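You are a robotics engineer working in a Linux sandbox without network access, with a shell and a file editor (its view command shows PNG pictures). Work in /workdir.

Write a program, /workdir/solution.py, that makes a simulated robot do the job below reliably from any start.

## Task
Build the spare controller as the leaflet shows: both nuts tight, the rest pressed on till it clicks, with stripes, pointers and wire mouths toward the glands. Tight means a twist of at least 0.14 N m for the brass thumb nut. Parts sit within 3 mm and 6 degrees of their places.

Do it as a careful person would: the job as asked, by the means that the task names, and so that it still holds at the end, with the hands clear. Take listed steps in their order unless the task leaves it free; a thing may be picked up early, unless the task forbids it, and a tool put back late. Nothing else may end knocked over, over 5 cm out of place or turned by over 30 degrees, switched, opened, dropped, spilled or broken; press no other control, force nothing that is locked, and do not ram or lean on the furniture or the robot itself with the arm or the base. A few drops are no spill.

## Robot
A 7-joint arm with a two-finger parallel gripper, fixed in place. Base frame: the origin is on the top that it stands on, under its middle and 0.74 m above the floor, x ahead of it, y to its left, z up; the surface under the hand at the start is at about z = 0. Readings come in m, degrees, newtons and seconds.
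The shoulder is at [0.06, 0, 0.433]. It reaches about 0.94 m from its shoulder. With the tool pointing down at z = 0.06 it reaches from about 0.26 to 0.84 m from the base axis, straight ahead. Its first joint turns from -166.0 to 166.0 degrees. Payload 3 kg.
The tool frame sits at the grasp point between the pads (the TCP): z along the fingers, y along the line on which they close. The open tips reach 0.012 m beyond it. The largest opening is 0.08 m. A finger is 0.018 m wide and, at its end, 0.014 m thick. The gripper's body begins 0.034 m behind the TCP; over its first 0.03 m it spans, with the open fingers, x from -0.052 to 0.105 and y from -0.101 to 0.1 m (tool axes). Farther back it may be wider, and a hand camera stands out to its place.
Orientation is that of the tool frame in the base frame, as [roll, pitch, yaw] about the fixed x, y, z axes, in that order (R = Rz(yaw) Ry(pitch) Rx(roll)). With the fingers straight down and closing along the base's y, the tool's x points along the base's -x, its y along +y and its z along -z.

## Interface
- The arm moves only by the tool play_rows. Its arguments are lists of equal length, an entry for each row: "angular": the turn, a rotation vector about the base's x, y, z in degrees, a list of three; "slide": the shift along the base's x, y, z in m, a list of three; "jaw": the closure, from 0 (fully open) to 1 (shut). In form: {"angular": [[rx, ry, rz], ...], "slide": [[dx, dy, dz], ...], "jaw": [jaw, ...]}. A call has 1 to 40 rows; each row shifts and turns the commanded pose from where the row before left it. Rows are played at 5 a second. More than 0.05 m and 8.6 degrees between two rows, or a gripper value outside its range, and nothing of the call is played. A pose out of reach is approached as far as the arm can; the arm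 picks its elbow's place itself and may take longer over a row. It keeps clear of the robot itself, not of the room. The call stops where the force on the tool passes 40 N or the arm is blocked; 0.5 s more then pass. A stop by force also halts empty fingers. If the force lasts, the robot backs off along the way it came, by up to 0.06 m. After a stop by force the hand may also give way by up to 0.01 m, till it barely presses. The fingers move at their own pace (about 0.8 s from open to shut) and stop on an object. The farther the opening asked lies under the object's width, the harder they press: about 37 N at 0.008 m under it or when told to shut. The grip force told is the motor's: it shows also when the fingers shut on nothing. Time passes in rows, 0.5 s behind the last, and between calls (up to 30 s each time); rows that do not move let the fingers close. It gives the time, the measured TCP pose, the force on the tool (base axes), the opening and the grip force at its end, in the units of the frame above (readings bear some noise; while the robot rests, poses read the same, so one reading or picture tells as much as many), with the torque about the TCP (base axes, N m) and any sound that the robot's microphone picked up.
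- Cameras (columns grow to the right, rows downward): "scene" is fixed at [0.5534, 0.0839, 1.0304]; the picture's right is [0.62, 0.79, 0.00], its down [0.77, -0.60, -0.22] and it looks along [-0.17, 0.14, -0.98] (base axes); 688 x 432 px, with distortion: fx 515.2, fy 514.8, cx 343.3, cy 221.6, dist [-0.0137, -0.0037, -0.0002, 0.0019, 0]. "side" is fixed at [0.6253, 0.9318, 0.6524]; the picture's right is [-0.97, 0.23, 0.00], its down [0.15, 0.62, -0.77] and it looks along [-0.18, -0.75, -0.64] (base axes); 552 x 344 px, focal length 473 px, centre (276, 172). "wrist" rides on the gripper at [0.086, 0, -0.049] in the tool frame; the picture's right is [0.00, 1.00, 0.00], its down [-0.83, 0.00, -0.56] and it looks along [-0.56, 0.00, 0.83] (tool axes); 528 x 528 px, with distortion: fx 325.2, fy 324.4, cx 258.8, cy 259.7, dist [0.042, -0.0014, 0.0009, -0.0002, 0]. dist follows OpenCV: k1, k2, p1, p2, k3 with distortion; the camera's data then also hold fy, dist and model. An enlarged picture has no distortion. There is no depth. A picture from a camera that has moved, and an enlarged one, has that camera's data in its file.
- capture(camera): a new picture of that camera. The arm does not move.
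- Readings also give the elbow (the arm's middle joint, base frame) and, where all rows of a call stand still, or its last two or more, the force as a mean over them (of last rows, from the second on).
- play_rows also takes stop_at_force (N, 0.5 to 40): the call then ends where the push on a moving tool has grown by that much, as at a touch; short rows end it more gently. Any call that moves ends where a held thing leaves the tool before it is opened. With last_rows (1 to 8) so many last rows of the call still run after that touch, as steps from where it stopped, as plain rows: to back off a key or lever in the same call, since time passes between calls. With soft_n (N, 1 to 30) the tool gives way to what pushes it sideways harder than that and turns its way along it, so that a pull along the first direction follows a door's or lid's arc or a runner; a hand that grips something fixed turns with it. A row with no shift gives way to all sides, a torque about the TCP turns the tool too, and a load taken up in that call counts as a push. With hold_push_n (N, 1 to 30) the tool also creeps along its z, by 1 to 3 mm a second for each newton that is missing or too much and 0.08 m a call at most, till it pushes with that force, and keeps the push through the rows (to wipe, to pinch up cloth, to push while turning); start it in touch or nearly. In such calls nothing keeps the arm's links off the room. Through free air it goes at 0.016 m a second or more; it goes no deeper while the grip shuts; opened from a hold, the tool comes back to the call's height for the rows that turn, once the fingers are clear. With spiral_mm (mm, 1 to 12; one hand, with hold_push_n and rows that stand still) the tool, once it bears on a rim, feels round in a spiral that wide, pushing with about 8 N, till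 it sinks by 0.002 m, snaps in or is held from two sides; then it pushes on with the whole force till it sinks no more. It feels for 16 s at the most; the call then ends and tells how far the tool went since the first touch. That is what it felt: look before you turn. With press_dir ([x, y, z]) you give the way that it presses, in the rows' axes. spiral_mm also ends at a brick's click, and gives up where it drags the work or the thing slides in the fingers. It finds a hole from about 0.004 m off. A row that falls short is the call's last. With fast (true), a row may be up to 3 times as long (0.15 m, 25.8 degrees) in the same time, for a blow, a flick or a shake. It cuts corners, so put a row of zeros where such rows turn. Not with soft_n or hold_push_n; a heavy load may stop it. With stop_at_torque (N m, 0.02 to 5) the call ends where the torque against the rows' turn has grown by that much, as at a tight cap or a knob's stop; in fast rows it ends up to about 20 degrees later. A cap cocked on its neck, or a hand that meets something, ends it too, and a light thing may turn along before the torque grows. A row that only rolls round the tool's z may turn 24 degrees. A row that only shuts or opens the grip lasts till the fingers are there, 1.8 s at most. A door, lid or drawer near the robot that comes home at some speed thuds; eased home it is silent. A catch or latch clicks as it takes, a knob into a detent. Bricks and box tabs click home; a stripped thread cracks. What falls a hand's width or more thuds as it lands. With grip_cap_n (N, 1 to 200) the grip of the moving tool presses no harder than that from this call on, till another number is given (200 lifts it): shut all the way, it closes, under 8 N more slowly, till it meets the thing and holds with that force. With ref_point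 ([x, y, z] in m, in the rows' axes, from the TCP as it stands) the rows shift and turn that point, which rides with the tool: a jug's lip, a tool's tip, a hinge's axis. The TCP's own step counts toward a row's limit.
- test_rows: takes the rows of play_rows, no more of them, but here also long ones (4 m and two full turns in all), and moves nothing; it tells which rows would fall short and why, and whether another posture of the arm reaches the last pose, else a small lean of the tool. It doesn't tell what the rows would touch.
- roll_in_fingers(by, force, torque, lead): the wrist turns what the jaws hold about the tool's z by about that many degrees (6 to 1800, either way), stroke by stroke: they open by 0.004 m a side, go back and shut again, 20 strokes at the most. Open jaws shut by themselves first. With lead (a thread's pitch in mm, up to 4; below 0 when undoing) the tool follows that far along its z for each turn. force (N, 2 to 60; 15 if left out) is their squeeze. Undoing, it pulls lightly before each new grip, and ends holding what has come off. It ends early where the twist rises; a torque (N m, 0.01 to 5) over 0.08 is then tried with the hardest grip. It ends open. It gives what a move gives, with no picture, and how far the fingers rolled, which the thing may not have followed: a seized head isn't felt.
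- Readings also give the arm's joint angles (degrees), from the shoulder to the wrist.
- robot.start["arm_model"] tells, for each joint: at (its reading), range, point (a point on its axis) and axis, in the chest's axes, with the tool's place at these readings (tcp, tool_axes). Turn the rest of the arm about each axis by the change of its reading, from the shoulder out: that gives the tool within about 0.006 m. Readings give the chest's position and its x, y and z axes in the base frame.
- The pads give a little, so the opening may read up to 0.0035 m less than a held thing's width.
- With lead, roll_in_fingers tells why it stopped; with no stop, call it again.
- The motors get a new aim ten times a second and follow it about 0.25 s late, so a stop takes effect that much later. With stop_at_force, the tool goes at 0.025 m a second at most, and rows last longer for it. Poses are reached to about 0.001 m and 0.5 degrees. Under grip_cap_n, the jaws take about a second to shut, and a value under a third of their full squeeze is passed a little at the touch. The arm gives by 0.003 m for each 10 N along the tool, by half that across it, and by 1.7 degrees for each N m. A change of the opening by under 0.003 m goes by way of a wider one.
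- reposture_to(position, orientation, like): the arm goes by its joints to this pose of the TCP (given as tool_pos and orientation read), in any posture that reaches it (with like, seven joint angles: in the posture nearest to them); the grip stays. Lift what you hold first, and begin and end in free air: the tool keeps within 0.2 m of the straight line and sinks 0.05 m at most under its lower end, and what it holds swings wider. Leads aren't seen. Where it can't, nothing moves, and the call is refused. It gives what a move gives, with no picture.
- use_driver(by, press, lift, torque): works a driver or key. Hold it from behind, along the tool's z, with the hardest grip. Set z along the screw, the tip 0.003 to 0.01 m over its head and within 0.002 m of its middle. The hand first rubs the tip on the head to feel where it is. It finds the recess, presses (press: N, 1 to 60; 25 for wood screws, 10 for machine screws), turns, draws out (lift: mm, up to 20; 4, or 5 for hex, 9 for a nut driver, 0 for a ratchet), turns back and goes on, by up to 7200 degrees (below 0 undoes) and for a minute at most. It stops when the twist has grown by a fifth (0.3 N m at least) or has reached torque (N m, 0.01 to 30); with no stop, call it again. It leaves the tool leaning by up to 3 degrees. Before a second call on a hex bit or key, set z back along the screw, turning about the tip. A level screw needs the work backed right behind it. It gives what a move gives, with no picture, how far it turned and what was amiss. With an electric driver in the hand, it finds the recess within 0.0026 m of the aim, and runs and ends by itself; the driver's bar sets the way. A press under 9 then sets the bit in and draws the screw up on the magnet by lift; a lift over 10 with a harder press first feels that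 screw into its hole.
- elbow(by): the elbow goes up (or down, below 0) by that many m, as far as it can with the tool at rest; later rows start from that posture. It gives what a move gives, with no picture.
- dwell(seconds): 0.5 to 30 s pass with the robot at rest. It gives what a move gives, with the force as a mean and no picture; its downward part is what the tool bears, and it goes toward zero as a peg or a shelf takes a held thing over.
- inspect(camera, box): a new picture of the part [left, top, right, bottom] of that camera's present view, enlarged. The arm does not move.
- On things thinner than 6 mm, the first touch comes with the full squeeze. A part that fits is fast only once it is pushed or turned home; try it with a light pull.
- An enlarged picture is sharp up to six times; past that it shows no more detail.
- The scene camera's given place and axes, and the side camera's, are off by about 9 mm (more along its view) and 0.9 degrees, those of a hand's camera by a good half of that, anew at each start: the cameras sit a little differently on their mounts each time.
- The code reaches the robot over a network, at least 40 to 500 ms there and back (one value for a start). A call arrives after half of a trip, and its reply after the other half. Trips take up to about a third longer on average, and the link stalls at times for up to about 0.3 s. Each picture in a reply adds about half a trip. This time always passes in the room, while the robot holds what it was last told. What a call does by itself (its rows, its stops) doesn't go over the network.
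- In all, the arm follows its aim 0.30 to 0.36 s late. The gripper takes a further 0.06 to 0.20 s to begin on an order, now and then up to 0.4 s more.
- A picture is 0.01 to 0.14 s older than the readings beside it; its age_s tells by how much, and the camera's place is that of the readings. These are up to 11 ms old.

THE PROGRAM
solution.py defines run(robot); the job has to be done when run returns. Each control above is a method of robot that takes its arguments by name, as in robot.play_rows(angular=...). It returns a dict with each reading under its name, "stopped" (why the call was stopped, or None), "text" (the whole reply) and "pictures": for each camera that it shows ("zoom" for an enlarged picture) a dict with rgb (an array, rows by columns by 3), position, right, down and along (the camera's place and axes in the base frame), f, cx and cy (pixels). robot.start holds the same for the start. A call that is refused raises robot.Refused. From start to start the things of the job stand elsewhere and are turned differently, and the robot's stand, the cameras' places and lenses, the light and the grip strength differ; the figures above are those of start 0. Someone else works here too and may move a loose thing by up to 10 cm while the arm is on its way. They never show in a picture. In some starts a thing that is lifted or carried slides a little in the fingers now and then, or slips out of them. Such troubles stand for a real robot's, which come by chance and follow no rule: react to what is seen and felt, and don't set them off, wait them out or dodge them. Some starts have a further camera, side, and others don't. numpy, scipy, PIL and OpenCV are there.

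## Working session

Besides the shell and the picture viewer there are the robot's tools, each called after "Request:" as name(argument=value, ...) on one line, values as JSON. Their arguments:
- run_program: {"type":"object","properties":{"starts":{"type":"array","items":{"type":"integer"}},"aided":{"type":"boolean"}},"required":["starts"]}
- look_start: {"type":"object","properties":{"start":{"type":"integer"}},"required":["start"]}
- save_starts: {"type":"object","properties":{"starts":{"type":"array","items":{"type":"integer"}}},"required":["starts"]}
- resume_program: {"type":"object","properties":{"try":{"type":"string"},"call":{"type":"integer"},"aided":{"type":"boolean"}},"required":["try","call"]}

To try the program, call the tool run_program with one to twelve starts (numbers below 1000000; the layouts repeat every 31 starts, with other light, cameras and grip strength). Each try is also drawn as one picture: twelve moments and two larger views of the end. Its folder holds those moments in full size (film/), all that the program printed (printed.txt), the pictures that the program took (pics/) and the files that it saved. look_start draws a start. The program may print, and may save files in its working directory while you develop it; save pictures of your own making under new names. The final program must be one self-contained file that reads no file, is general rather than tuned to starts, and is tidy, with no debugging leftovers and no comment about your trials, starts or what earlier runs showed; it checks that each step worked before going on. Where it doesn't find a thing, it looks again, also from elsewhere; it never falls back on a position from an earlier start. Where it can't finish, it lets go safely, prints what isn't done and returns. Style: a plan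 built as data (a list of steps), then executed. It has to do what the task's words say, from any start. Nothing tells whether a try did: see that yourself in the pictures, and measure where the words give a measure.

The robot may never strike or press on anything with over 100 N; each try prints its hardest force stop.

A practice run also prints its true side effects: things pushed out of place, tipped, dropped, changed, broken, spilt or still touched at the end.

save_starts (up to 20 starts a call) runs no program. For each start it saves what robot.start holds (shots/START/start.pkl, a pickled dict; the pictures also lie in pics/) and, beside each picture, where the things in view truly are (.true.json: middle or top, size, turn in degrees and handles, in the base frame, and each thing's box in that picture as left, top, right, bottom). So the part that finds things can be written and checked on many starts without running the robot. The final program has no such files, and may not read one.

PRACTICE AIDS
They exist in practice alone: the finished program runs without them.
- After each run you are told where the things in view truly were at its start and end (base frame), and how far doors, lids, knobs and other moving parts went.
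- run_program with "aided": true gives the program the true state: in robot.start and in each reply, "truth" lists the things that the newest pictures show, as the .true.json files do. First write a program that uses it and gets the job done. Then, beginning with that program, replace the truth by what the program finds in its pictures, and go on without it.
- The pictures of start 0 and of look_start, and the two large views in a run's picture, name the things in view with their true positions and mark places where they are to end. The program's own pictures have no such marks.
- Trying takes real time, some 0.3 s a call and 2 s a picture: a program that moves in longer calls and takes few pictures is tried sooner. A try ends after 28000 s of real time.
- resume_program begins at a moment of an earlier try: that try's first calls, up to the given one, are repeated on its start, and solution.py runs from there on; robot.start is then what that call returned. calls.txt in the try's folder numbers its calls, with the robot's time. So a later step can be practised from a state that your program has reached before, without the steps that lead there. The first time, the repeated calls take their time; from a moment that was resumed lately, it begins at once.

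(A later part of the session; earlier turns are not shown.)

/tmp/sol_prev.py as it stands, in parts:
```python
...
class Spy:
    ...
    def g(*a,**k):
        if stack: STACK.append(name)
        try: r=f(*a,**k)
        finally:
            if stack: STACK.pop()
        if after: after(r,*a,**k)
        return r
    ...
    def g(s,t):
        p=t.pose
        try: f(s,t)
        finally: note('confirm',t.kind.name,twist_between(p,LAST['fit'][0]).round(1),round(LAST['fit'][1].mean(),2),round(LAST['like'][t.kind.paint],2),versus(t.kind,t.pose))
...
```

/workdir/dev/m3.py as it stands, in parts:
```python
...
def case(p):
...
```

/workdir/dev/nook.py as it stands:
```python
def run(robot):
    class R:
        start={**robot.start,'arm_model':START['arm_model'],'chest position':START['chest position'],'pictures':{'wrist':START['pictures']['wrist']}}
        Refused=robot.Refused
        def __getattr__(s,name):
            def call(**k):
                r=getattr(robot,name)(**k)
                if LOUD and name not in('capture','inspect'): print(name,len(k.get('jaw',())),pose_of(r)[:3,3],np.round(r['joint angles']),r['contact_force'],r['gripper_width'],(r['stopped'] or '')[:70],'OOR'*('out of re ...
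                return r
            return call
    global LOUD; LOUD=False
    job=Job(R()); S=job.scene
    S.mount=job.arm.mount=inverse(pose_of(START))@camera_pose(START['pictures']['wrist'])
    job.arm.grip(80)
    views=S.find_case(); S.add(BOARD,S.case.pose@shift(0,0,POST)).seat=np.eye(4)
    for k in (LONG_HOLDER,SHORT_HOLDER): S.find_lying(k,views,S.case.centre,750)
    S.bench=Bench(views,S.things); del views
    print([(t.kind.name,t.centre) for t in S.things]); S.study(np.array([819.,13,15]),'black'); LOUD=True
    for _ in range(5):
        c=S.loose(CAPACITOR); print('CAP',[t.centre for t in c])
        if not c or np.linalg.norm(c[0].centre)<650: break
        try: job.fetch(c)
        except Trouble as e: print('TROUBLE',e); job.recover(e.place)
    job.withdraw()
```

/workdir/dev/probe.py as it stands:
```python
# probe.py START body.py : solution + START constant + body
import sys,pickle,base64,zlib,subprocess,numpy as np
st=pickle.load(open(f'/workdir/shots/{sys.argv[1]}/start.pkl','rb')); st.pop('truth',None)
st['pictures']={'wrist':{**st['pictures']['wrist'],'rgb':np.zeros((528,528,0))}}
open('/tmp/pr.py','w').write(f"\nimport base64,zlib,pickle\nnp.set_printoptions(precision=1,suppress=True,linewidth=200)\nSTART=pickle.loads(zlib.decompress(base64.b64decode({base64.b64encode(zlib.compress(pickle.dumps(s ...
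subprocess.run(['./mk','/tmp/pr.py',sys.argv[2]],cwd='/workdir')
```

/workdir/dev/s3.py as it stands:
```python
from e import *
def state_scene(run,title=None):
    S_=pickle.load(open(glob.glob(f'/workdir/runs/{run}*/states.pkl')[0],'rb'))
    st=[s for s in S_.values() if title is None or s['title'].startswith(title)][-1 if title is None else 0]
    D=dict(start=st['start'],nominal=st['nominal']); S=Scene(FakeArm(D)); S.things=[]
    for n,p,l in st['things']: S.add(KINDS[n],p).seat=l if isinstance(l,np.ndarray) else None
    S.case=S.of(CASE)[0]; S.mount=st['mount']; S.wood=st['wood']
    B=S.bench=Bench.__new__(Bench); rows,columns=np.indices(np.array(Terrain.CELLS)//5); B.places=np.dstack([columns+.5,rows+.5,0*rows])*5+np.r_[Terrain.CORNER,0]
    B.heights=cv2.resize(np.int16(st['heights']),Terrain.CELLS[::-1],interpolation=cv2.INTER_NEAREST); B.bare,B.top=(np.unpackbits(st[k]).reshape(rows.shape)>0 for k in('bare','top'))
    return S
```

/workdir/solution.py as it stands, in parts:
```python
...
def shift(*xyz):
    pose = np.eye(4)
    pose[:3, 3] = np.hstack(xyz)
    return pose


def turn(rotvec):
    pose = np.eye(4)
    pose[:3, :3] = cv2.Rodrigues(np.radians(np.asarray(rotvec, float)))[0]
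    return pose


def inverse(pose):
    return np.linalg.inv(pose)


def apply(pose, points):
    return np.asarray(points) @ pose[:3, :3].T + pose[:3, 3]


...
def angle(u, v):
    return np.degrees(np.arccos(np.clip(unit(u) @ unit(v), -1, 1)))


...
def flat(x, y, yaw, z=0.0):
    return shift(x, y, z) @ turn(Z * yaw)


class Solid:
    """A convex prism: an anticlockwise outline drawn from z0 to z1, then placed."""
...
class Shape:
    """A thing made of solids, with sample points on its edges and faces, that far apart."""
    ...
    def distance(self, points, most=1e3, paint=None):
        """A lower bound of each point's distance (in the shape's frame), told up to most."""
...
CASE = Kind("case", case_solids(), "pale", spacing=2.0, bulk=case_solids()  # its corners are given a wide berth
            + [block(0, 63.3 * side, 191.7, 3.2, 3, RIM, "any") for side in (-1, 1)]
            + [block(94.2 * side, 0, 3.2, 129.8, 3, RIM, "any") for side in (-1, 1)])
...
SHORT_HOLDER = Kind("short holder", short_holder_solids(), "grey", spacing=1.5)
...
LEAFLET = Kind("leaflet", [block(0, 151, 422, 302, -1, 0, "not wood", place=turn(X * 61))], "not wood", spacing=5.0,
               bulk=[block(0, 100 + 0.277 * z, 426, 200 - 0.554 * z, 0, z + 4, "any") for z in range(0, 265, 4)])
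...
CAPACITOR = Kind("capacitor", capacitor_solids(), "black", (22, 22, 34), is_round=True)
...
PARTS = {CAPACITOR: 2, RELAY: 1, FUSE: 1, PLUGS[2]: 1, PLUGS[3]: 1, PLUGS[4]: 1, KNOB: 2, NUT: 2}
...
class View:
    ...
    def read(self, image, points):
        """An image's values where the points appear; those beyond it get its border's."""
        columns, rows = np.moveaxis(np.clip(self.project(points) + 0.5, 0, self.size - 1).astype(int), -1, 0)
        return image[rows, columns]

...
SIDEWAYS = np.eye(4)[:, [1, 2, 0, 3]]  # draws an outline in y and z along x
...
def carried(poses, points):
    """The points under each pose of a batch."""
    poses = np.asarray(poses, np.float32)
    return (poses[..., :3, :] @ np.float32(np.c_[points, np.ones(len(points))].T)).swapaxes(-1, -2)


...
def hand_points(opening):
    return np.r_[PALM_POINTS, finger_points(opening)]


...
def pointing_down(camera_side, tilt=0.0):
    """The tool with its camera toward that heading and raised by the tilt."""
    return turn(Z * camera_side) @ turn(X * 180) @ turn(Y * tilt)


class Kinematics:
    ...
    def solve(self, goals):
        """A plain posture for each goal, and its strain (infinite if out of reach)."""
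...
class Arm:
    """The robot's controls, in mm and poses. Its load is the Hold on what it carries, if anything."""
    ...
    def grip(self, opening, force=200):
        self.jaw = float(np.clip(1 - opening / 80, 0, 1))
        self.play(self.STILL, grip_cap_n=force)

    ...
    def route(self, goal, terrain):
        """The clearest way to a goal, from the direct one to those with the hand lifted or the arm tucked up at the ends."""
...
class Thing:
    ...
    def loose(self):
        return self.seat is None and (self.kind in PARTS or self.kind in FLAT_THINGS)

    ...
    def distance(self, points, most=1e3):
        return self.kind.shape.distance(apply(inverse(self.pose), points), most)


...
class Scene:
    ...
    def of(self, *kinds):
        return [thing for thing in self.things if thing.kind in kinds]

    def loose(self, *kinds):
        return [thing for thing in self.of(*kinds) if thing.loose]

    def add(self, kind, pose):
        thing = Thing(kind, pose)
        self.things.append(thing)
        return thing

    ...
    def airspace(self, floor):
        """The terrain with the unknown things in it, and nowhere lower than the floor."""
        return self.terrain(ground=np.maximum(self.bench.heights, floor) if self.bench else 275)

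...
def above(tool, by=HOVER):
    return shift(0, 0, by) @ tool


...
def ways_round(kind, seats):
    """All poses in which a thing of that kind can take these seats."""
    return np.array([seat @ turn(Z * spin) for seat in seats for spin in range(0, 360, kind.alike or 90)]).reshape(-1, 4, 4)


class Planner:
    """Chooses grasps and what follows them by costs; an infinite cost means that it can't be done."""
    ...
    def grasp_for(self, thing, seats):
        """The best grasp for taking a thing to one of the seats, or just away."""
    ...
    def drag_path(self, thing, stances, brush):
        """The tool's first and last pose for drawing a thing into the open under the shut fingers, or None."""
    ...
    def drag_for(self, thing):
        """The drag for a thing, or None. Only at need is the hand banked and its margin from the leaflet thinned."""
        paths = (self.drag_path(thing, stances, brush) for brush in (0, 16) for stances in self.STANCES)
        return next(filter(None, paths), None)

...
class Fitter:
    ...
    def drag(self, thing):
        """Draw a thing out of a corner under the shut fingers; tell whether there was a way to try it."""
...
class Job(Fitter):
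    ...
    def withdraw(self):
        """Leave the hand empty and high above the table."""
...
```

Request:
resume_program(try="051_start200", call=708)

```text
start 200: the program crashed; ended at 1875 s after 19 calls; force stops 0; side effects: none; picture: runs/053_start200/film.png
truly, at the start (base frame, m): circuit board middle [0.225, 0.091, 0.013], turned -40.0 degrees; capacitor middle [0.554, -0.247, 0.011], turned -77.0 degrees; capacitor middle [0.77, -0.095, 0.011], turned -42.0 degrees; relay middle [0.59, 0.03, 0.009], turned -176.0 degrees; blade fuse middle [0.797, -0.271, 0.004], turned 166.0 degrees; two-way terminal plug middle [0.481, -0.239, 0.012], turned 154.0 degrees; three-way terminal plug middle [0.31, -0.144, 0.012], turned 50.0 degrees; four-way terminal plug middle [0.506, -0.017, 0.02], turned -167.0 degrees; control knob middle [0.453, -0.11, 0.009], turned -64.0 degrees; control knob middle [0.373, -0.072, 0.009], turned 89.0 degrees; brass thumb nut middle [0.286, 0.175, 0.01], turned -158.0 degrees; brass thumb nut middle [0.497, -0.201, 0.01], turned 159.0 degrees; long parts holder middle [0.626, -0.18, 0.007], turned -45.0 degrees
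truly, at the end (base frame, m): circuit board middle [0.457, 0.017, 0.029], turned -45.0 degrees; capacitor middle [0.477, 0.043, 0.04], turned -45.0 degrees; capacitor middle [0.38, 0.154, 0.011], turned -128.0 degrees; relay middle [0.59, 0.03, 0.009], turned -176.0 degrees; blade fuse middle [0.797, -0.271, 0.004], turned 166.0 degrees; two-way terminal plug middle [0.481, -0.239, 0.012], turned 154.0 degrees; three-way terminal plug middle [0.31, -0.144, 0.012], turned 50.0 degrees; four-way terminal plug middle [0.372, -0.287, 0.012], turned -180.0 degrees; control knob middle [0.453, -0.11, 0.009], turned -64.0 degrees; control knob middle [0.373, -0.072, 0.009], turned 89.0 degrees; brass thumb nut middle [0.431, 0.094, 0.027], turned -16.0 degrees; brass thumb nut middle [0.497, -0.043, 0.027], turned 124.0 degrees
Traceback (most recent call last):
  File "solution.py", line 2396, in run
    views=S.find_case(); S.add(BOARD,S.case.pose@shift(0,0,POST)).seat=np.eye(4)
  File "solution.py", line 1451, in find_case
    raise Trouble("the case wasn't found")
<run_path>.Trouble: the case wasn't found
```

```bash
cd /workdir && python3 - <<'E'
s=open('dev/nook.py').read()
s=s.replace("    job.arm.grip(80)\n","    job.arm.grip(80); ff=globals()['find_flat']; globals()['find_flat']=lambda k,*a,**o: (flat(456,17,-45),1) if k is CASE else ff(k,*a,**o)\n    cal=calibrate; globals()['calibrate']=lambda *a: (*cal(*a)[:2],1)\n")
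s=s.replace("np.array([819.,13,15])","np.array([380.,154,15])")
s=s[:s.index("    for _ in range(5):")]+'''    for k in (1,2,1):
        c=S.loose(CAPACITOR); print('CAP',[(t.centre,t.pose[:3,2]) for t in c])
        if not c: break
        P=job.planner; st=P.STANCES[k][(0,2,6)[k]::8]
        path=P.drag_path(c[0],st,16); print('PATH',path and (path[0][:3,3],path[1][:3,3]-path[0][:3,3],angle(-path[0][:3,2],Z))); P.drag_for=lambda t: path
        try: job.drag(c[0])
        except Trouble as e: print('TROUBLE',e)
    print('CAP',[t.centre for t in S.loose(CAPACITOR)]); LOUD=False
    job.withdraw()
'''
open('dev/nook.py','w').write(s)
E
python3 dev/probe.py 200 dev/nook.py && python3 -c "import ast;ast.parse(open('solution.py').read())" && echo ok
```

```text
ok
```

Request:
resume_program(try="051_start200", call=708)

```text
start 200: the program crashed; ended at 1948 s after 50 calls; force stops 0; side effects: none; picture: runs/054_start200/film.png
truly, at the start (base frame, m): circuit board middle [0.225, 0.091, 0.013], turned -40.0 degrees; capacitor middle [0.554, -0.247, 0.011], turned -77.0 degrees; capacitor middle [0.77, -0.095, 0.011], turned -42.0 degrees; relay middle [0.59, 0.03, 0.009], turned -176.0 degrees; blade fuse middle [0.797, -0.271, 0.004], turned 166.0 degrees; two-way terminal plug middle [0.481, -0.239, 0.012], turned 154.0 degrees; three-way terminal plug middle [0.31, -0.144, 0.012], turned 50.0 degrees; four-way terminal plug middle [0.506, -0.017, 0.02], turned -167.0 degrees; control knob middle [0.453, -0.11, 0.009], turned -64.0 degrees; control knob middle [0.373, -0.072, 0.009], turned 89.0 degrees; brass thumb nut middle [0.286, 0.175, 0.01], turned -158.0 degrees; brass thumb nut middle [0.497, -0.201, 0.01], turned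 159.0 degrees; long parts holder middle [0.626, -0.18, 0.007], turned -45.0 degrees
truly, at the end (base frame, m): circuit board middle [0.457, 0.017, 0.029], turned -45.0 degrees; capacitor middle [0.477, 0.043, 0.04], turned -45.0 degrees; capacitor middle [0.38, 0.154, 0.011], turned -128.0 degrees; relay middle [0.59, 0.03, 0.009], turned -176.0 degrees; blade fuse middle [0.797, -0.271, 0.004], turned 166.0 degrees; two-way terminal plug middle [0.481, -0.239, 0.012], turned 154.0 degrees; three-way terminal plug middle [0.31, -0.144, 0.012], turned 50.0 degrees; four-way terminal plug middle [0.372, -0.287, 0.012], turned -180.0 degrees; control knob middle [0.453, -0.11, 0.009], turned -64.0 degrees; control knob middle [0.373, -0.072, 0.009], turned 89.0 degrees; brass thumb nut middle [0.431, 0.094, 0.027], turned -16.0 degrees; brass thumb nut middle [0.497, -0.043, 0.027], turned 124.0 degrees; leaflet middle [0.635, 0.197, 0.133], turned -45.0 degrees; short parts holder middle [0.706, -0.083, 0.007], turned -53.0 degrees; long parts holder middle [0.626, -0.18, 0.007], turned -45.0 degrees
[("robot's plate", array([-26.,  40.,  51.])), ('case', array([449.7,  10. ,  15.2])), ('leaflet', array([622.2, 181.2, 131.8])), ('circuit board', array([456.3,  16.6,  29. ])), ('long holder', array([ 625.6, -181.3,    7. ])), ('short holder', array([706.5, -84.2,   7. ]))]
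CAP [(array([376.8, 155.1,  10.7]), array([-0.8,  0.6, -0. ]))]
Traceback (most recent call last):
  File "solution.py", line 2405, in run
    path=P.drag_path(c[0],st,16); print('PATH',path and (path[0][:3,3],path[1][:3,3]-path[0][:3,3],angle(-path[0][:3,2],Z))); P.drag_for=lambda t: path
  File "solution.py", line 1898, in drag_path
    tools, costs = self.touches(thing, stances)
                   ~~~~~~~~~~~~^^^^^^^^^^^^^^^^
  File "solution.py", line 1884, in touches
    costs = 6 * np.linalg.norm(spots - middle, axis=1).repeat(len(self.TOUCHES)) / thing.kind.shape.radius
                                                                  ^^^^^^^^^^^^
AttributeError: 'Planner' object has no attribute 'TOUCHES'
```

```bash
cd /workdir && cp keep/solution_051.py solution.py
```

```text
(no output)
```

```bash
cd /workdir && sed -i 's/repeat(len(self.TOUCHES))/repeat(len(stances))/' src/09_grasps.py && grep -n "TOUCHES" src/*; ./mk && cp solution.py keep/solution_052.py; python3 dev/probe.py 200 dev/nook.py && echo ok
```

```text
ok
```

Request:
resume_program(try="051_start200", call=708)

```text
start 200: the program ran to its end; ended at 2081 s after 98 calls; force stops 0; side effects: none; picture: runs/055_start200/film.png
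truly, at the start (base frame, m): circuit board middle [0.225, 0.091, 0.013], turned -40.0 degrees; capacitor middle [0.554, -0.247, 0.011], turned -77.0 degrees; capacitor middle [0.77, -0.095, 0.011], turned -42.0 degrees; relay middle [0.59, 0.03, 0.009], turned -176.0 degrees; blade fuse middle [0.797, -0.271, 0.004], turned 166.0 degrees; two-way terminal plug middle [0.481, -0.239, 0.012], turned 154.0 degrees; three-way terminal plug middle [0.31, -0.144, 0.012], turned 50.0 degrees; four-way terminal plug middle [0.506, -0.017, 0.02], turned -167.0 degrees; control knob middle [0.453, -0.11, 0.009], turned -64.0 degrees; control knob middle [0.373, -0.072, 0.009], turned 89.0 degrees; brass thumb nut middle [0.286, 0.175, 0.01], turned -158.0 degrees; brass thumb nut middle [0.497, -0.201, 0.01], turned 159.0 degrees; long parts holder middle [0.626, -0.18, 0.007], turned -45.0 degrees
truly, at the end (base frame, m): circuit board middle [0.457, 0.017, 0.029], turned -45.0 degrees; capacitor middle [0.477, 0.043, 0.04], turned -45.0 degrees; capacitor middle [0.403, 0.161, 0.011], turned 46.0 degrees; relay middle [0.59, 0.03, 0.009], turned -176.0 degrees; blade fuse middle [0.797, -0.271, 0.004], turned 166.0 degrees; two-way terminal plug middle [0.481, -0.239, 0.012], turned 154.0 degrees; three-way terminal plug middle [0.31, -0.144, 0.012], turned 50.0 degrees; four-way terminal plug middle [0.372, -0.287, 0.012], turned -180.0 degrees; control knob middle [0.453, -0.11, 0.009], turned -64.0 degrees; control knob middle [0.373, -0.072, 0.009], turned 89.0 degrees; brass thumb nut middle [0.431, 0.094, 0.027], turned -16.0 degrees; brass thumb nut middle [0.497, -0.043, 0.027], turned 124.0 degrees; leaflet middle [0.635, 0.197, 0.133], turned -45.0 degrees
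]))]
PATH (array([399. , 148.7,  39.8]), array([27. ,  7.2,  0. ]), np.float64(37.698446330876436))
play_rows 10 [399.3 147.9  97.9] [ 59.  35. -27. 133.   5.  52.   2.] [-0.4, -0.5, 0.0] 0.0  
reposture_to 0 [399.  148.7 100. ] [ 29.  31.  -1. 133. -16.  53.  17.] [-0.6, 0.2, 0.3] 0.0  
play_rows 1 [399.  148.7 100. ] [ 29.  31.  -1. 133. -16.  53.  17.] [-0.1, -0.1, 0.0] 0.0  
play_rows 14 [399.  148.7  47.8] [ 30.  39.  -1. 130. -17.  48.  18.] [0.4, -0.4, -0.2] 0.0  
play_rows 14 [398.8 148.5  34.5] [ 30.  41.  -1. 129. -17.  47.  19.] [0.4, 0.0, 0.7] 0.0  
play_rows 10 [399.  149.1  94.1] [ 29.  32.  -1. 133. -16.  52.  17.] [-0.4, 0.1, 0.7] 0.0  
play_rows 4 [399.6 148.1 162.2] [ 29.  21.   0. 136. -15.  60.  15.] [-0.4, -0.9, 0.6] 0.0  
play_rows 9 [464.7  90.  174.5] [ 12.  11.   0. 153.  -1.  16. -16.] [0.2, -0.4, -0.8] 0.0  
play_rows 7 [418.7 262.8 175.6] [ 35.  14.   1. 148.  -0.  19.  37.] [-0.4, -0.2, -0.2] 0.0  
play_rows 33 [446.2 181.4 154.6] [ -16.   20.   34.  148.  -38.   18. -157.] [-0.4, 0.3, 0.4] 0.0  
reposture_to 0 [445.4 181.7 154.4] [  22.   16.    3.  150.   -3.   14. -183.] [-0.2, 0.7, -1.1] 0.0  
CAP [(array([400.2, 163. ,  10.7]), array([-0.7,  0.7, -0. ]))]
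PATH (array([390.2, 169.4,  38.6]), array([27. ,  7.2,  0. ]), np.float64(19.122904308444717))
play_rows 21 [389.8 169.8  99.7] [  24.   23.    3.  148.   46.   23. -107.] [-0.5, -0.3, -0.4] 0.0  
play_rows 1 [389.8 169.8  99.8] [  24.   23.    3.  148.   46.   23. -107.] [0.1, -0.3, 0.0] 0.0  
play_rows 14 [390.1 168.3  46.8] [  20.   34.    7.  144.   51.   17. -114.] [0.2, -0.9, -0.4] 0.0  
play_rows 2 [390.8 169.   46.7] [  20.   34.    7.  143.   51.   17. -113.] [-0.2, 0.0, 0.7] 0.0  
play_rows 14 [390.1 169.8  38.1] [  20.   36.    7.  142.   53.   16. -115.] [-0.3, -0.1, 0.3] 0.0 stopped in row 12: the force on the tool changed by as much as was ask 
play_rows 14 [416.  177.1  30.9] [  21.   38.    5.  138.   50.   19. -112.] [-0.3, -0.9, -0.3] 0.0  
play_rows 10 [416.  176.6  90.5] [  24.   27.    1.  143.   44.   24. -105.] [0.4, -0.4, -0.1] 0.0  
play_rows 4 [415.9 176.8 159.8] [ 26.  14.  -2. 148.  35.  32. -96.] [-0.3, 0.0, 0.0] 0.0  
play_rows 12 [473.6 137.9 154.5] [  27.   17.   -7.  148.    7.   15. -136.] [-0.2, 1.2, -0.1] 0.0  
play_rows 11 [357.1 238.1 173.6] [  29.    8.    9.  159.   -6.   13. -167.] [0.2, 0.2, -1.0] 0.0  
play_rows 25 [394.2 123.9 154.1] [ 44.  11. -18. 162.  24.   9. -57.] [-1.0, -0.2, 0.3] 0.0  
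CAP [array([401. , 162.4,  10.5])]
```

```bash
cd /workdir && cp keep/solution_051.py solution.py; cd dev; export OMP_NUM_THREADS=1; cat > n8.py <<'E'
from s3 import *
import resource
S=state_scene('031_start107','board'); S.things=[t for t in S.things if t.kind not in PARTS]; L=S.of(LEAFLET)[0]; Pn=Planner(S)
S.of(SHORT_HOLDER)[0].pose=flat(706,-83,-53)
stand=Shape([Solid([(-1,0),(192,0),(146,265)],-211,211,'any',SIDEWAYS)])
t=S.add(CAPACITOR,shift(819,13,11)@turn(Z*-40)@turn(X*-90)@shift(-CAPACITOR.shape.middle))
A=Arm.__new__(Arm); A.kinematics=S.arm.kinematics; A.load=None
def clear(poses,w):
    P=carried(poses,hand_points(w)).reshape(-1,3); return float(stand.distance(apply(inverse(L.pose),P),100).min().round(1)),float((360-apply(inverse(S.case.pose),P)[:,1].max()).round(1))
for _ in range(4):
    t0=time.time(); g=Pn.grasp_for(t,ways_round(CAPACITOR,())); print(t.centre,g.cost)
    if g.cost<np.inf: break
    r=Pn.drag_for(t); print(r and (r[0][:3,3].round(),(r[1]-r[0])[:3,3].round(),clear(np.array(r),0)),round(time.time()-t0,1))
    if not r: break
    for st in (shift(650,-100,330)@pointing_down(0),shift(700,60,340)@pointing_down(120),shift(760,-120,200)@pointing_down(-90),shift(400,100,130)@pointing_down(180)):
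        A.pose=st; A.opening=30; A.joints=A.kinematics.solve([st])[0][0]
        try: print('  route clearance',clear(A.route(above(r[0]),S.airspace(45)),30))
        except Trouble as e: print('  ',e)
    t.pose=shift(.6*(r[1]-r[0])[:3,3])@t.pose
print(resource.getrusage(0).ru_maxrss//1000)
E
timeout 120 python3 n8.py
```

```text
[821.35  15.8   10.87] inf
(array([830.,  12.,  40.]), array([-24., -14.,   0.]), (9.3, 22.0)) 11.1
  route clearance (20.3, 22.0)
  route clearance (20.3, 22.0)
  route clearance (20.3, 22.0)
  route clearance (20.3, 22.0)
[806.8    7.4   10.87] inf
(array([804.,   6.,  37.]), array([-20., -20.,   0.]), (12.7, 31.1)) 3.7
  route clearance (15.1, 31.1)
  route clearance (12.5, 31.1)
  route clearance (15.1, 31.1)
  route clearance (15.1, 31.1)
[794.92  -4.48  10.87] 14.251173997161954
145
```

```bash
cd /workdir && ./mk && cmp solution.py keep/solution_052.py && rm -rf keep/src_052 && cp -r src keep/src_052 && python3 - <<'E'
import ast,re
s=open('solution.py').read(); T=ast.parse(s)
defined={n.id for n in ast.walk(T) if isinstance(n,ast.Name) and isinstance(n.ctx,ast.Store)}|{n.name for n in ast.walk(T) if isinstance(n,(ast.FunctionDef,ast.ClassDef))}|{n.attr for n in ast.walk(T) if isinstance(n,ast.Attribute) and isinstance(n.ctx,ast.Store)}
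print('unknown attrs:',{n.attr for n in ast.walk(T) if isinstance(n,ast.Attribute) and ast.unparse(n.value).split('.')[-1] in('self','scene','arm','planner')}-defined)
print(max(map(len,s.split('\n'))),len(s.split('\n')),re.findall(r'open\(|pickle|truth|TODO|debug',s)); exec(s,{})
E
free -m | head -2
```

```text
unknown attrs: set()
125 2377 []
               total        used        free      shared  buff/cache   available
Mem:            3984         369        3506          13         354        3615
```

Request:
run_program(starts=[180,181,182,183,184,185,186,187,188,231])

```text
start 180: the program ran to its end; ended at 1603 s after 726 calls; force stops 0; side effects: none; picture: runs/056_start180/film.png
truly, at the start (base frame, m): circuit board middle [0.732, 0.387, 0.013], turned 138.0 degrees; capacitor middle [0.631, 0.176, 0.011], turned -80.0 degrees; capacitor middle [0.217, -0.019, 0.011], turned 4.0 degrees; relay middle [0.545, 0.054, 0.009], turned -48.0 degrees; blade fuse middle [0.457, 0.326, 0.004], turned -178.0 degrees; two-way terminal plug middle [0.393, 0.226, 0.012], turned -97.0 degrees; three-way terminal plug middle [0.378, 0.332, 0.012], turned 49.0 degrees; four-way terminal plug middle [0.571, 0.098, 0.012], turned -129.0 degrees; control knob middle [0.559, 0.466, 0.009], turned -124.0 degrees; control knob middle [0.438, 0.254, 0.009], turned -147.0 degrees; brass thumb nut middle [0.616, 0.118, 0.01], turned -165.0 degrees; brass thumb nut middle [0.603, 0.389, 0.01], turned -27.0 degrees
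truly, at the end (base frame, m): circuit board middle [0.549, 0.216, 0.029], turned -135.0 degrees; capacitor middle [0.575, 0.196, 0.041], turned -135.0 degrees; capacitor middle [0.598, 0.218, 0.04], turned -135.0 degrees; relay middle [0.584, 0.254, 0.036], turned -135.0 degrees; blade fuse middle [0.521, 0.189, 0.034], turned 45.0 degrees; two-way terminal plug middle [0.559, 0.276, 0.031], turned -135.0 degrees; three-way terminal plug middle [0.532, 0.25, 0.031], turned -135.0 degrees; four-way terminal plug middle [0.501, 0.219, 0.031], turned -135.0 degrees; control knob middle [0.549, 0.168, 0.035], turned -135.0 degrees; control knob middle [0.526, 0.145, 0.035], turned -134.0 degrees; brass thumb nut middle [0.487, 0.175, 0.027], turned 140.0 degrees; brass thumb nut middle [0.624, 0.241, 0.027], turned -80.0 degrees; long parts holder middle [0.35, 0.046, 0.007], turned -135.0 degrees; short parts holder middle [0.425, 0.002, 0.007], turned -135.0 degrees; leaflet middle [0.732, 0.036, 0.133], turned -137.0 degrees
both capacitors: something is under the hand
both knobs: the knob doesn't sit in its place
The controller is built.

start 181: the program ran to its end; ended at 1343 s after 573 calls; force stops 0; side effects: none; picture: runs/056_start181/film.png
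truly, at the start (base frame, m): circuit board middle [0.051, 0.384, 0.013], turned 83.0 degrees; capacitor middle [0.499, 0.38, 0.011], turned -150.0 degrees; capacitor middle [0.788, 0.236, 0.011], turned 155.0 degrees; relay middle [0.433, 0.033, 0.009], turned 177.0 degrees; blade fuse middle [0.236, 0.254, 0.006], turned 98.0 degrees; two-way terminal plug middle [0.68, 0.418, 0.012], turned -29.0 degrees; three-way terminal plug middle [0.331, 0.085, 0.012], turned -49.0 degrees; four-way terminal plug middle [0.516, 0.158, 0.016], turned 101.0 degrees; control knob middle [0.495, 0.329, 0.009], turned -90.0 degrees; control knob middle [0.443, 0.395, 0.009], turned -13.0 degrees; brass thumb nut middle [0.394, 0.387, 0.01], turned 54.0 degrees; brass thumb nut middle [0.175, 0.354, 0.01], turned -75.0 degrees; leaflet middle [0.414, 0.531, 0.133], turned 0.0 degrees
truly, at the end (base frame, m): circuit board middle [0.359, 0.285, 0.029], turned 0.0 degrees; capacitor middle [0.323, 0.318, 0.041], turned 0.0 degrees; capacitor middle [0.355, 0.318, 0.04], turned 0.0 degrees; relay middle [0.308, 0.283, 0.036], turned -180.0 degrees; blade fuse middle [0.398, 0.285, 0.033], turned 0.0 degrees; two-way terminal plug middle [0.309, 0.249, 0.031], turned 1.0 degrees; three-way terminal plug middle [0.348, 0.249, 0.031], turned 1.0 degrees; four-way terminal plug middle [0.392, 0.249, 0.031], turned 0.0 degrees; control knob middle [0.393, 0.319, 0.035], turned 0.0 degrees; control knob middle [0.425, 0.32, 0.035], turned 0.0 degrees; brass thumb nut middle [0.288, 0.321, 0.027], turned 70.0 degrees; brass thumb nut middle [0.432, 0.271, 0.027], turned -106.0 degrees; leaflet middle [0.414, 0.531, 0.133], turned 0.0 degrees
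The controller is built.

start 182: the program ran to its end; ended at 1484 s after 650 calls; force stops 0; side effects: none; picture: runs/056_start182/film.png
truly, at the start (base frame, m): circuit board middle [0.244, 0.266, 0.013], turned -22.0 degrees; capacitor middle [0.749, -0.073, 0.011], turned -43.0 degrees; capacitor middle [0.397, -0.07, 0.011], turned 45.0 degrees; relay middle [0.451, 0.002, 0.024], turned -159.0 degrees; blade fuse middle [0.625, -0.2, 0.021], turned -172.0 degrees; two-way terminal plug middle [0.74, -0.185, 0.012], turned 133.0 degrees; three-way terminal plug middle [0.529, -0.29, 0.012], turned 83.0 degrees; four-way terminal plug middle [0.738, 0.068, 0.012], turned -29.0 degrees; control knob middle [0.255, 0.095, 0.009], turned -71.0 degrees; control knob middle [0.52, 0.109, 0.009], turned -58.0 degrees; brass thumb nut middle [0.227, -0.069, 0.01], turned -158.0 degrees; brass thumb nut middle [0.464, -0.13, 0.01], turned 98.0 degrees; leaflet middle [0.564, 0.267, 0.133], turned -46.0 degrees
truly, at the end (base frame, m): circuit board middle [0.42, 0.052, 0.029], turned -45.0 degrees; capacitor middle [0.418, 0.101, 0.041], turned -45.0 degrees; capacitor middle [0.441, 0.078, 0.04], turned -45.0 degrees; relay middle [0.382, 0.088, 0.035], turned -45.0 degrees; blade fuse middle [0.447, 0.025, 0.034], turned 135.0 degrees; two-way terminal plug middle [0.359, 0.063, 0.031], turned -45.0 degrees; three-way terminal plug middle [0.387, 0.035, 0.031], turned -45.0 degrees; four-way terminal plug middle [0.417, 0.004, 0.031], turned -45.0 degrees; control knob middle [0.468, 0.052, 0.035], turned -45.0 degrees; control knob middle [0.491, 0.03, 0.035], turned -44.0 degrees; brass thumb nut middle [0.395, 0.129,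 0.027], turned -177.0 degrees; brass thumb nut middle [0.462, -0.008, 0.027], turned 92.0 degrees; leaflet middle [0.564, 0.267, 0.133], turned -46.0 degrees; short parts holder middle [0.637, -0.071, 0.007], turned -45.0 degrees
both nuts tight: the thumb nut has slipped out of the fingers
three-way plug: the 3-way plug has slipped out of the fingers
The controller is built.

start 183: the program ran to its end; ended at 1331 s after 586 calls; force stops 0; side effects: none; picture: runs/056_start183/film.png
truly, at the start (base frame, m): circuit board middle [0.241, 0.192, 0.013], turned -180.0 degrees; capacitor middle [0.799, 0.164, 0.011], turned 69.0 degrees; capacitor middle [0.492, 0.282, 0.019], turned -153.0 degrees; relay middle [0.648, 0.175, 0.009], turned 78.0 degrees; blade fuse middle [0.475, 0.324, 0.012], turned 23.0 degrees; two-way terminal plug middle [0.558, 0.144, 0.012], turned -45.0 degrees; three-way terminal plug middle [0.607, 0.088, 0.012], turned -58.0 degrees; four-way terminal plug middle [0.486, 0.147, 0.012], turned -103.0 degrees; control knob middle [0.571, 0.385, 0.009], turned -142.0 degrees; control knob middle [0.284, 0.411, 0.009], turned -57.0 degrees; brass thumb nut middle [0.553, 0.096, 0.01], turned 119.0 degrees; brass thumb nut middle [0.446, 0.102, 0.01], turned 87.0 degrees; leaflet middle [0.564, 0.528, 0.133], turned 2.0 degrees
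truly, at the end (base frame, m): circuit board middle [0.509, 0.285, 0.029], turned 0.0 degrees; capacitor middle [0.474, 0.319, 0.04], turned 0.0 degrees; capacitor middle [0.506, 0.318, 0.04], turned 0.0 degrees; relay middle [0.457, 0.284, 0.036], turned 180.0 degrees; blade fuse middle [0.547, 0.285, 0.033], turned 0.0 degrees; two-way terminal plug middle [0.459, 0.25, 0.031], turned 0.0 degrees; three-way terminal plug middle [0.497, 0.25, 0.031], turned 0.0 degrees; four-way terminal plug middle [0.541, 0.249, 0.031], turned 0.0 degrees; control knob middle [0.543, 0.319, 0.035], turned 0.0 degrees; control knob middle [0.575, 0.319, 0.035], turned 0.0 degrees; brass thumb nut middle [0.582, 0.271, 0.027], turned 116.0 degrees; brass thumb nut middle [0.438, 0.321, 0.027], turned 16.0 degrees; leaflet middle [0.564, 0.528, 0.133], turned 2.0 degrees
both capacitors: the capacitor has slipped out of the fingers
The controller is built.

start 184: the program ran to its end; ended at 1526 s after 661 calls; force stops 0; side effects: none; picture: runs/056_start184/film.png
truly, at the start (base frame, m): circuit board middle [0.681, 0.391, 0.013], turned -132.0 degrees; capacitor middle [0.279, 0.141, 0.011], turned -21.0 degrees; capacitor middle [0.425, 0.298, 0.011], turned 29.0 degrees; relay middle [0.32, 0.215, 0.009], turned 35.0 degrees; blade fuse middle [0.454, 0.069, 0.009], turned 4.0 degrees; two-way terminal plug middle [0.247, -0.121, 0.012], turned 95.0 degrees; three-way terminal plug middle [0.319, -0.238, 0.012], turned 5.0 degrees; four-way terminal plug middle [0.186, 0.088, 0.012], turned -109.0 degrees; control knob middle [0.464, 0.405, 0.009], turned -47.0 degrees; control knob middle [0.769, 0.265, 0.009], turned -150.0 degrees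; brass thumb nut middle [0.466, 0.208, 0.01], turned -10.0 degrees; brass thumb nut middle [0.507, 0.339, 0.01], turned -161.0 degrees; leaflet middle [0.626, -0.079, 0.133], turned -132.0 degrees; short parts holder middle [0.424, -0.071, 0.007], turned -135.0 degrees; long parts holder middle [0.35, -0.025, 0.007], turned -135.0 degrees
truly, at the end (base frame, m): circuit board middle [0.547, 0.145, 0.029], turned -135.0 degrees; capacitor middle [0.574, 0.125, 0.04], turned -135.0 degrees; capacitor middle [0.596, 0.147, 0.04], turned -135.0 degrees; relay middle [0.583, 0.183, 0.036], turned -135.0 degrees; blade fuse middle [0.521, 0.118, 0.034], turned 45.0 degrees; two-way terminal plug middle [0.557, 0.206, 0.031], turned -135.0 degrees; three-way terminal plug middle [0.531, 0.179, 0.031], turned -135.0 degrees; four-way terminal plug middle [0.5, 0.148, 0.031], turned -135.0 degrees; control knob middle [0.547, 0.097, 0.035], turned -134.0 degrees; control knob middle [0.525, 0.074, 0.035], turned -134.0 degrees; brass thumb nut middle [0.487, 0.104, 0.027], turned -53.0 degrees; brass thumb nut middle [0.624, 0.17, 0.027], turned -179.0 degrees; long parts holder middle [0.35, -0.025, 0.007], turned -135.0 degrees; short parts holder middle [0.423, -0.068, 0.007], turned -137.0 degrees; leaflet middle [0.626, -0.079, 0.133], turned -132.0 degrees
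both capacitors: the capacitor isn't where it was expected
The controller is built.

start 185: the program ran to its end; ended at 1534 s after 670 calls; force stops 0; side effects: none; picture: runs/056_start185/film.png
truly, at the start (base frame, m): circuit board middle [0.341, 0.09, 0.013], turned 100.0 degrees; capacitor middle [0.564, 0.065, 0.011], turned 62.0 degrees; capacitor middle [0.675, 0.166, 0.011], turned 27.0 degrees; relay middle [0.425, 0.305, 0.017], turned 35.0 degrees; blade fuse middle [0.6, 0.284, 0.01], turned 2.0 degrees; two-way terminal plug middle [0.435, 0.207, 0.012], turned -114.0 degrees; three-way terminal plug middle [0.478, 0.4, 0.012], turned -73.0 degrees; four-way terminal plug middle [0.619, 0.414, 0.012], turned -56.0 degrees; control knob middle [0.159, 0.174, 0.009], turned -98.0 degrees; control knob middle [0.231, 0.336, 0.009], turned 86.0 degrees; brass thumb nut middle [0.508, 0.195, 0.01], turned 128.0 degrees; brass thumb nut middle [0.575, 0.163, 0.01], turned 147.0 degrees; long parts holder middle [0.622, 0.258, 0.007], turned -1.0 degrees; short parts holder middle [0.6, 0.35, 0.007], turned 0.0 degrees
truly, at the end (base frame, m): circuit board middle [0.361, 0.285, 0.029], turned 0.0 degrees; capacitor middle [0.325, 0.318, 0.04], turned 0.0 degrees; capacitor middle [0.357, 0.318, 0.04], turned 0.0 degrees; relay middle [0.309, 0.282, 0.035], turned 0.0 degrees; blade fuse middle [0.398, 0.285, 0.034], turned 0.0 degrees; two-way terminal plug middle [0.311, 0.248, 0.031], turned 0.0 degrees; three-way terminal plug middle [0.349, 0.249, 0.031], turned 0.0 degrees; four-way terminal plug middle [0.393, 0.249, 0.031], turned 1.0 degrees; control knob middle [0.427, 0.319, 0.035], turned 1.0 degrees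; control knob middle [0.395, 0.319, 0.035], turned 1.0 degrees; brass thumb nut middle [0.432, 0.271, 0.027], turned 103.0 degrees; brass thumb nut middle [0.288, 0.321, 0.027], turned 163.0 degrees; leaflet middle [0.379, 0.546, 0.133], turned 0.0 degrees
both capacitors: the capacitor has slipped out of the fingers
both knobs: the knob didn't click and was taken off again
The controller is built.

start 186: the program ran to its end; ended at 130 s after 62 calls; force stops 14, the hardest at 51 N; side effects: none; picture: runs/056_start186/film.png
truly, at the start (base frame, m): circuit board middle [0.531, 0.401, 0.013], turned -143.0 degrees; capacitor middle [0.373, -0.146, 0.011], turned 50.0 degrees; capacitor middle [0.348, 0.112, 0.011], turned 8.0 degrees; relay middle [0.405, 0.19, 0.009], turned -177.0 degrees; blade fuse middle [0.279, 0.218, 0.004], turned 96.0 degrees; two-way terminal plug middle [0.251, 0.062, 0.012], turned 76.0 degrees; three-way terminal plug middle [0.554, 0.211, 0.02], turned 6.0 degrees; four-way terminal plug middle [0.457, -0.082, 0.012], turned 66.0 degrees; control knob middle [0.421, 0.335, 0.009], turned -123.0 degrees; control knob middle [0.652, 0.17, 0.009], turned 37.0 degrees; brass thumb nut middle [0.445, 0.286, 0.01], turned 143.0 degrees; brass thumb nut middle [0.708, 0.276, 0.01], turned -28.0 degrees; short parts holder middle [0.424, 0.0, 0.007], turned -135.0 degrees; leaflet middle [0.711, 0.016, 0.133], turned -134.0 degrees; pump casing middle [0.237, -0.216, 0.065], turned -135.0 degrees; long parts holder middle [0.35, 0.046, 0.007], turned -135.0 degrees
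truly, at the end (base frame, m): circuit board middle [0.531, 0.401, 0.013], turned -143.0 degrees; capacitor middle [0.373, -0.146, 0.011], turned 50.0 degrees; capacitor middle [0.348, 0.112, 0.011], turned 8.0 degrees; relay middle [0.405, 0.19, 0.009], turned -177.0 degrees; blade fuse middle [0.279, 0.218, 0.004], turned 96.0 degrees; two-way terminal plug middle [0.251, 0.062, 0.012], turned 76.0 degrees; three-way terminal plug middle [0.554, 0.211, 0.02], turned 6.0 degrees; four-way terminal plug middle [0.457, -0.082, 0.012], turned 66.0 degrees; control knob middle [0.421, 0.335, 0.009], turned -123.0 degrees; control knob middle [0.652, 0.17, 0.009], turned 37.0 degrees; brass thumb nut middle [0.445, 0.286, 0.01], turned 143.0 degrees; brass thumb nut middle [0.708, 0.276, 0.01], turned -28.0 degrees; pump casing middle [0.237, -0.216, 0.065], turned -135.0 degrees; short parts holder middle [0.424, 0.0, 0.007], turned -135.0 degrees; impeller middle [0.173, -0.131, 0.009], turned -103.0 degrees; long parts holder middle [0.35, 0.046, 0.007], turned -135.0 degrees
find the things: the hand met something on its way
find the things: the hand met something on its way
find the things: the hand met something on its way
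find the things: the hand met something on its way
find the things: the hand met something on its way
find the things: the hand met something on its way
find the things: the hand met something on its way
find the things: the hand met something on its way
find the things: the hand met something on its way
find the things: the hand met something on its way
find the things: the hand met something on its way
find the things: the hand met something on its way
find the things: the hand met something on its way
find the things: the hand met something on its way
Not done: find the things; board onto the studs; both nuts tight; check of the board; both capacitors; relay; fuse; two-way plug; three-way plug; four-way plug; both knobs; last check

start 187: the program ran to its end; ended at 1203 s after 560 calls; force stops 0; side effects: none; picture: runs/056_start187/film.png
truly, at the start (base frame, m): circuit board middle [0.683, 0.418, 0.013], turned -136.0 degrees; capacitor middle [0.325, -0.162, 0.011], turned 156.0 degrees; capacitor middle [0.211, 0.14, 0.011], turned 162.0 degrees; relay middle [0.402, 0.328, 0.009], turned 72.0 degrees; blade fuse middle [0.321, 0.136, 0.004], turned 90.0 degrees; two-way terminal plug middle [0.362, 0.24, 0.012], turned 147.0 degrees; three-way terminal plug middle [0.491, 0.213, 0.02], turned 40.0 degrees; four-way terminal plug middle [0.308, 0.311, 0.012], turned -9.0 degrees; control knob middle [0.5, 0.44, 0.009], turned 131.0 degrees; control knob middle [0.776, 0.296, 0.009], turned 142.0 degrees; brass thumb nut middle [0.695, 0.287, 0.01], turned -106.0 degrees; brass thumb nut middle [0.399, 0.199, 0.01], turned -126.0 degrees; long parts holder middle [0.35, 0.046, 0.007], turned -135.0 degrees; short parts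 holder middle [0.424, 0.0, 0.007], turned -135.0 degrees
truly, at the end (base frame, m): circuit board middle [0.549, 0.216, 0.029], turned -135.0 degrees; capacitor middle [0.575, 0.195, 0.041], turned -135.0 degrees; capacitor middle [0.598, 0.218, 0.041], turned -135.0 degrees; relay middle [0.584, 0.254, 0.035], turned 45.0 degrees; blade fuse middle [0.522, 0.189, 0.034], turned 45.0 degrees; two-way terminal plug middle [0.559, 0.277, 0.032], turned -135.0 degrees; three-way terminal plug middle [0.532, 0.25, 0.032], turned -135.0 degrees; four-way terminal plug middle [0.501, 0.219, 0.031], turned -135.0 degrees; control knob middle [0.526, 0.145, 0.035], turned -136.0 degrees; control knob middle [0.549, 0.168, 0.035], turned -135.0 degrees; brass thumb nut middle [0.624, 0.241, 0.027], turned -142.0 degrees; brass thumb nut middle [0.487, 0.175, 0.027], turned -154.0 degrees; long parts holder middle [0.35, 0.046, 0.007], turned -135.0 degrees; short parts holder middle [0.424, 0.0, 0.007], turned -135.0 degrees
The controller is built.

start 188: the program ran to its end; ended at 1593 s after 706 calls; force stops 0; side effects: none; picture: runs/056_start188/film.png
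truly, at the start (base frame, m): circuit board middle [0.477, 0.136, 0.013], turned -177.0 degrees; capacitor middle [0.465, 0.3, 0.019], turned -158.0 degrees; capacitor middle [0.776, 0.136, 0.011], turned 98.0 degrees; relay middle [0.595, 0.079, 0.009], turned -1.0 degrees; blade fuse middle [0.199, 0.214, 0.004], turned 33.0 degrees; two-way terminal plug middle [0.677, 0.463, 0.012], turned -169.0 degrees; three-way terminal plug middle [0.607, 0.218, 0.007], turned -6.0 degrees; four-way terminal plug middle [0.641, 0.199, 0.012], turned -36.0 degrees; control knob middle [0.266, 0.338, 0.009], turned -48.0 degrees; control knob middle [0.215, 0.382, 0.009], turned 173.0 degrees; brass thumb nut middle [0.533, 0.262, 0.01], turned 29.0 degrees; brass thumb nut middle [0.515, 0.387, 0.01], turned -8.0 degrees; long parts holder middle [0.686, 0.274, 0.007], turned 7.0 degrees
truly, at the end (base frame, m): circuit board middle [0.409, 0.284, 0.029], turned 0.0 degrees; capacitor middle [0.372, 0.317, 0.04], turned 0.0 degrees; capacitor middle [0.406, 0.317, 0.04], turned 0.0 degrees; relay middle [0.358, 0.282, 0.035], turned 0.0 degrees; blade fuse middle [0.447, 0.284, 0.034], turned 0.0 degrees; two-way terminal plug middle [0.359, 0.248, 0.031], turned 1.0 degrees; three-way terminal plug middle [0.397, 0.248, 0.031], turned 1.0 degrees; four-way terminal plug middle [0.442, 0.248, 0.031], turned 0.0 degrees; control knob middle [0.443, 0.318, 0.035], turned -1.0 degrees; control knob middle [0.475, 0.318, 0.035], turned 4.0 degrees; brass thumb nut middle [0.482, 0.271, 0.027], turned -13.0 degrees; brass thumb nut middle [0.338, 0.321, 0.027], turned -55.0 degrees; leaflet middle [0.431, 0.525, 0.133], turned -2.0 degrees
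three-way plug: the 3-way plug wasn't caught by the fingers
The controller is built.

start 231: the program ran to its end; ended at 1514 s after 613 calls; force stops 0; side effects: none; picture: runs/056_start231/film.png
truly, at the start (base frame, m): circuit board middle [0.225, 0.091, 0.013], turned -40.0 degrees; capacitor middle [0.554, -0.247, 0.011], turned -77.0 degrees; capacitor middle [0.77, -0.095, 0.011], turned -42.0 degrees; relay middle [0.59, 0.03, 0.009], turned -176.0 degrees; blade fuse middle [0.797, -0.271, 0.004], turned 166.0 degrees; two-way terminal plug middle [0.481, -0.239, 0.012], turned 154.0 degrees; three-way terminal plug middle [0.31, -0.144, 0.012], turned 50.0 degrees; four-way terminal plug middle [0.506, -0.017, 0.02], turned -167.0 degrees; control knob middle [0.453, -0.11, 0.009], turned -64.0 degrees; control knob middle [0.373, -0.072, 0.009], turned 89.0 degrees; brass thumb nut middle [0.286, 0.175, 0.01], turned -158.0 degrees; brass thumb nut middle [0.497, -0.201, 0.01], turned 159.0 degrees; leaflet middle [0.635, 0.197, 0.133], turned -45.0 degrees; long parts holder middle [0.626, -0.18, 0.007], turned -45.0 degrees; short parts holder middle [0.706, -0.083, 0.007], turned -53.0 degrees
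truly, at the end (base frame, m): circuit board middle [0.456, 0.019, 0.029], turned -45.0 degrees; capacitor middle [0.454, 0.067, 0.04], turned -45.0 degrees; capacitor middle [0.477, 0.045, 0.04], turned -45.0 degrees; relay middle [0.417, 0.055, 0.036], turned 135.0 degrees; blade fuse middle [0.483, -0.008, 0.034], turned -45.0 degrees; two-way terminal plug middle [0.395, 0.029, 0.032], turned -45.0 degrees; three-way terminal plug middle [0.422, 0.002, 0.032], turned -45.0 degrees; four-way terminal plug middle [0.454, -0.03, 0.031], turned -45.0 degrees; control knob middle [0.527, -0.004, 0.035], turned -44.0 degrees; control knob middle [0.504, 0.019, 0.035], turned -45.0 degrees; brass thumb nut middle [0.431, 0.094, 0.027], turned -173.0 degrees; brass thumb nut middle [0.497, -0.043, 0.027], turned 128.0 degrees; leaflet middle [0.635, 0.197, 0.133], turned -45.0 degrees; long parts holder middle [0.626, -0.18, 0.007], turned -45.0 degrees; short parts holder middle [0.706, -0.083, 0.007], turned -53.0 degrees
fuse: the fuse isn't where it was put
The controller is built.
```

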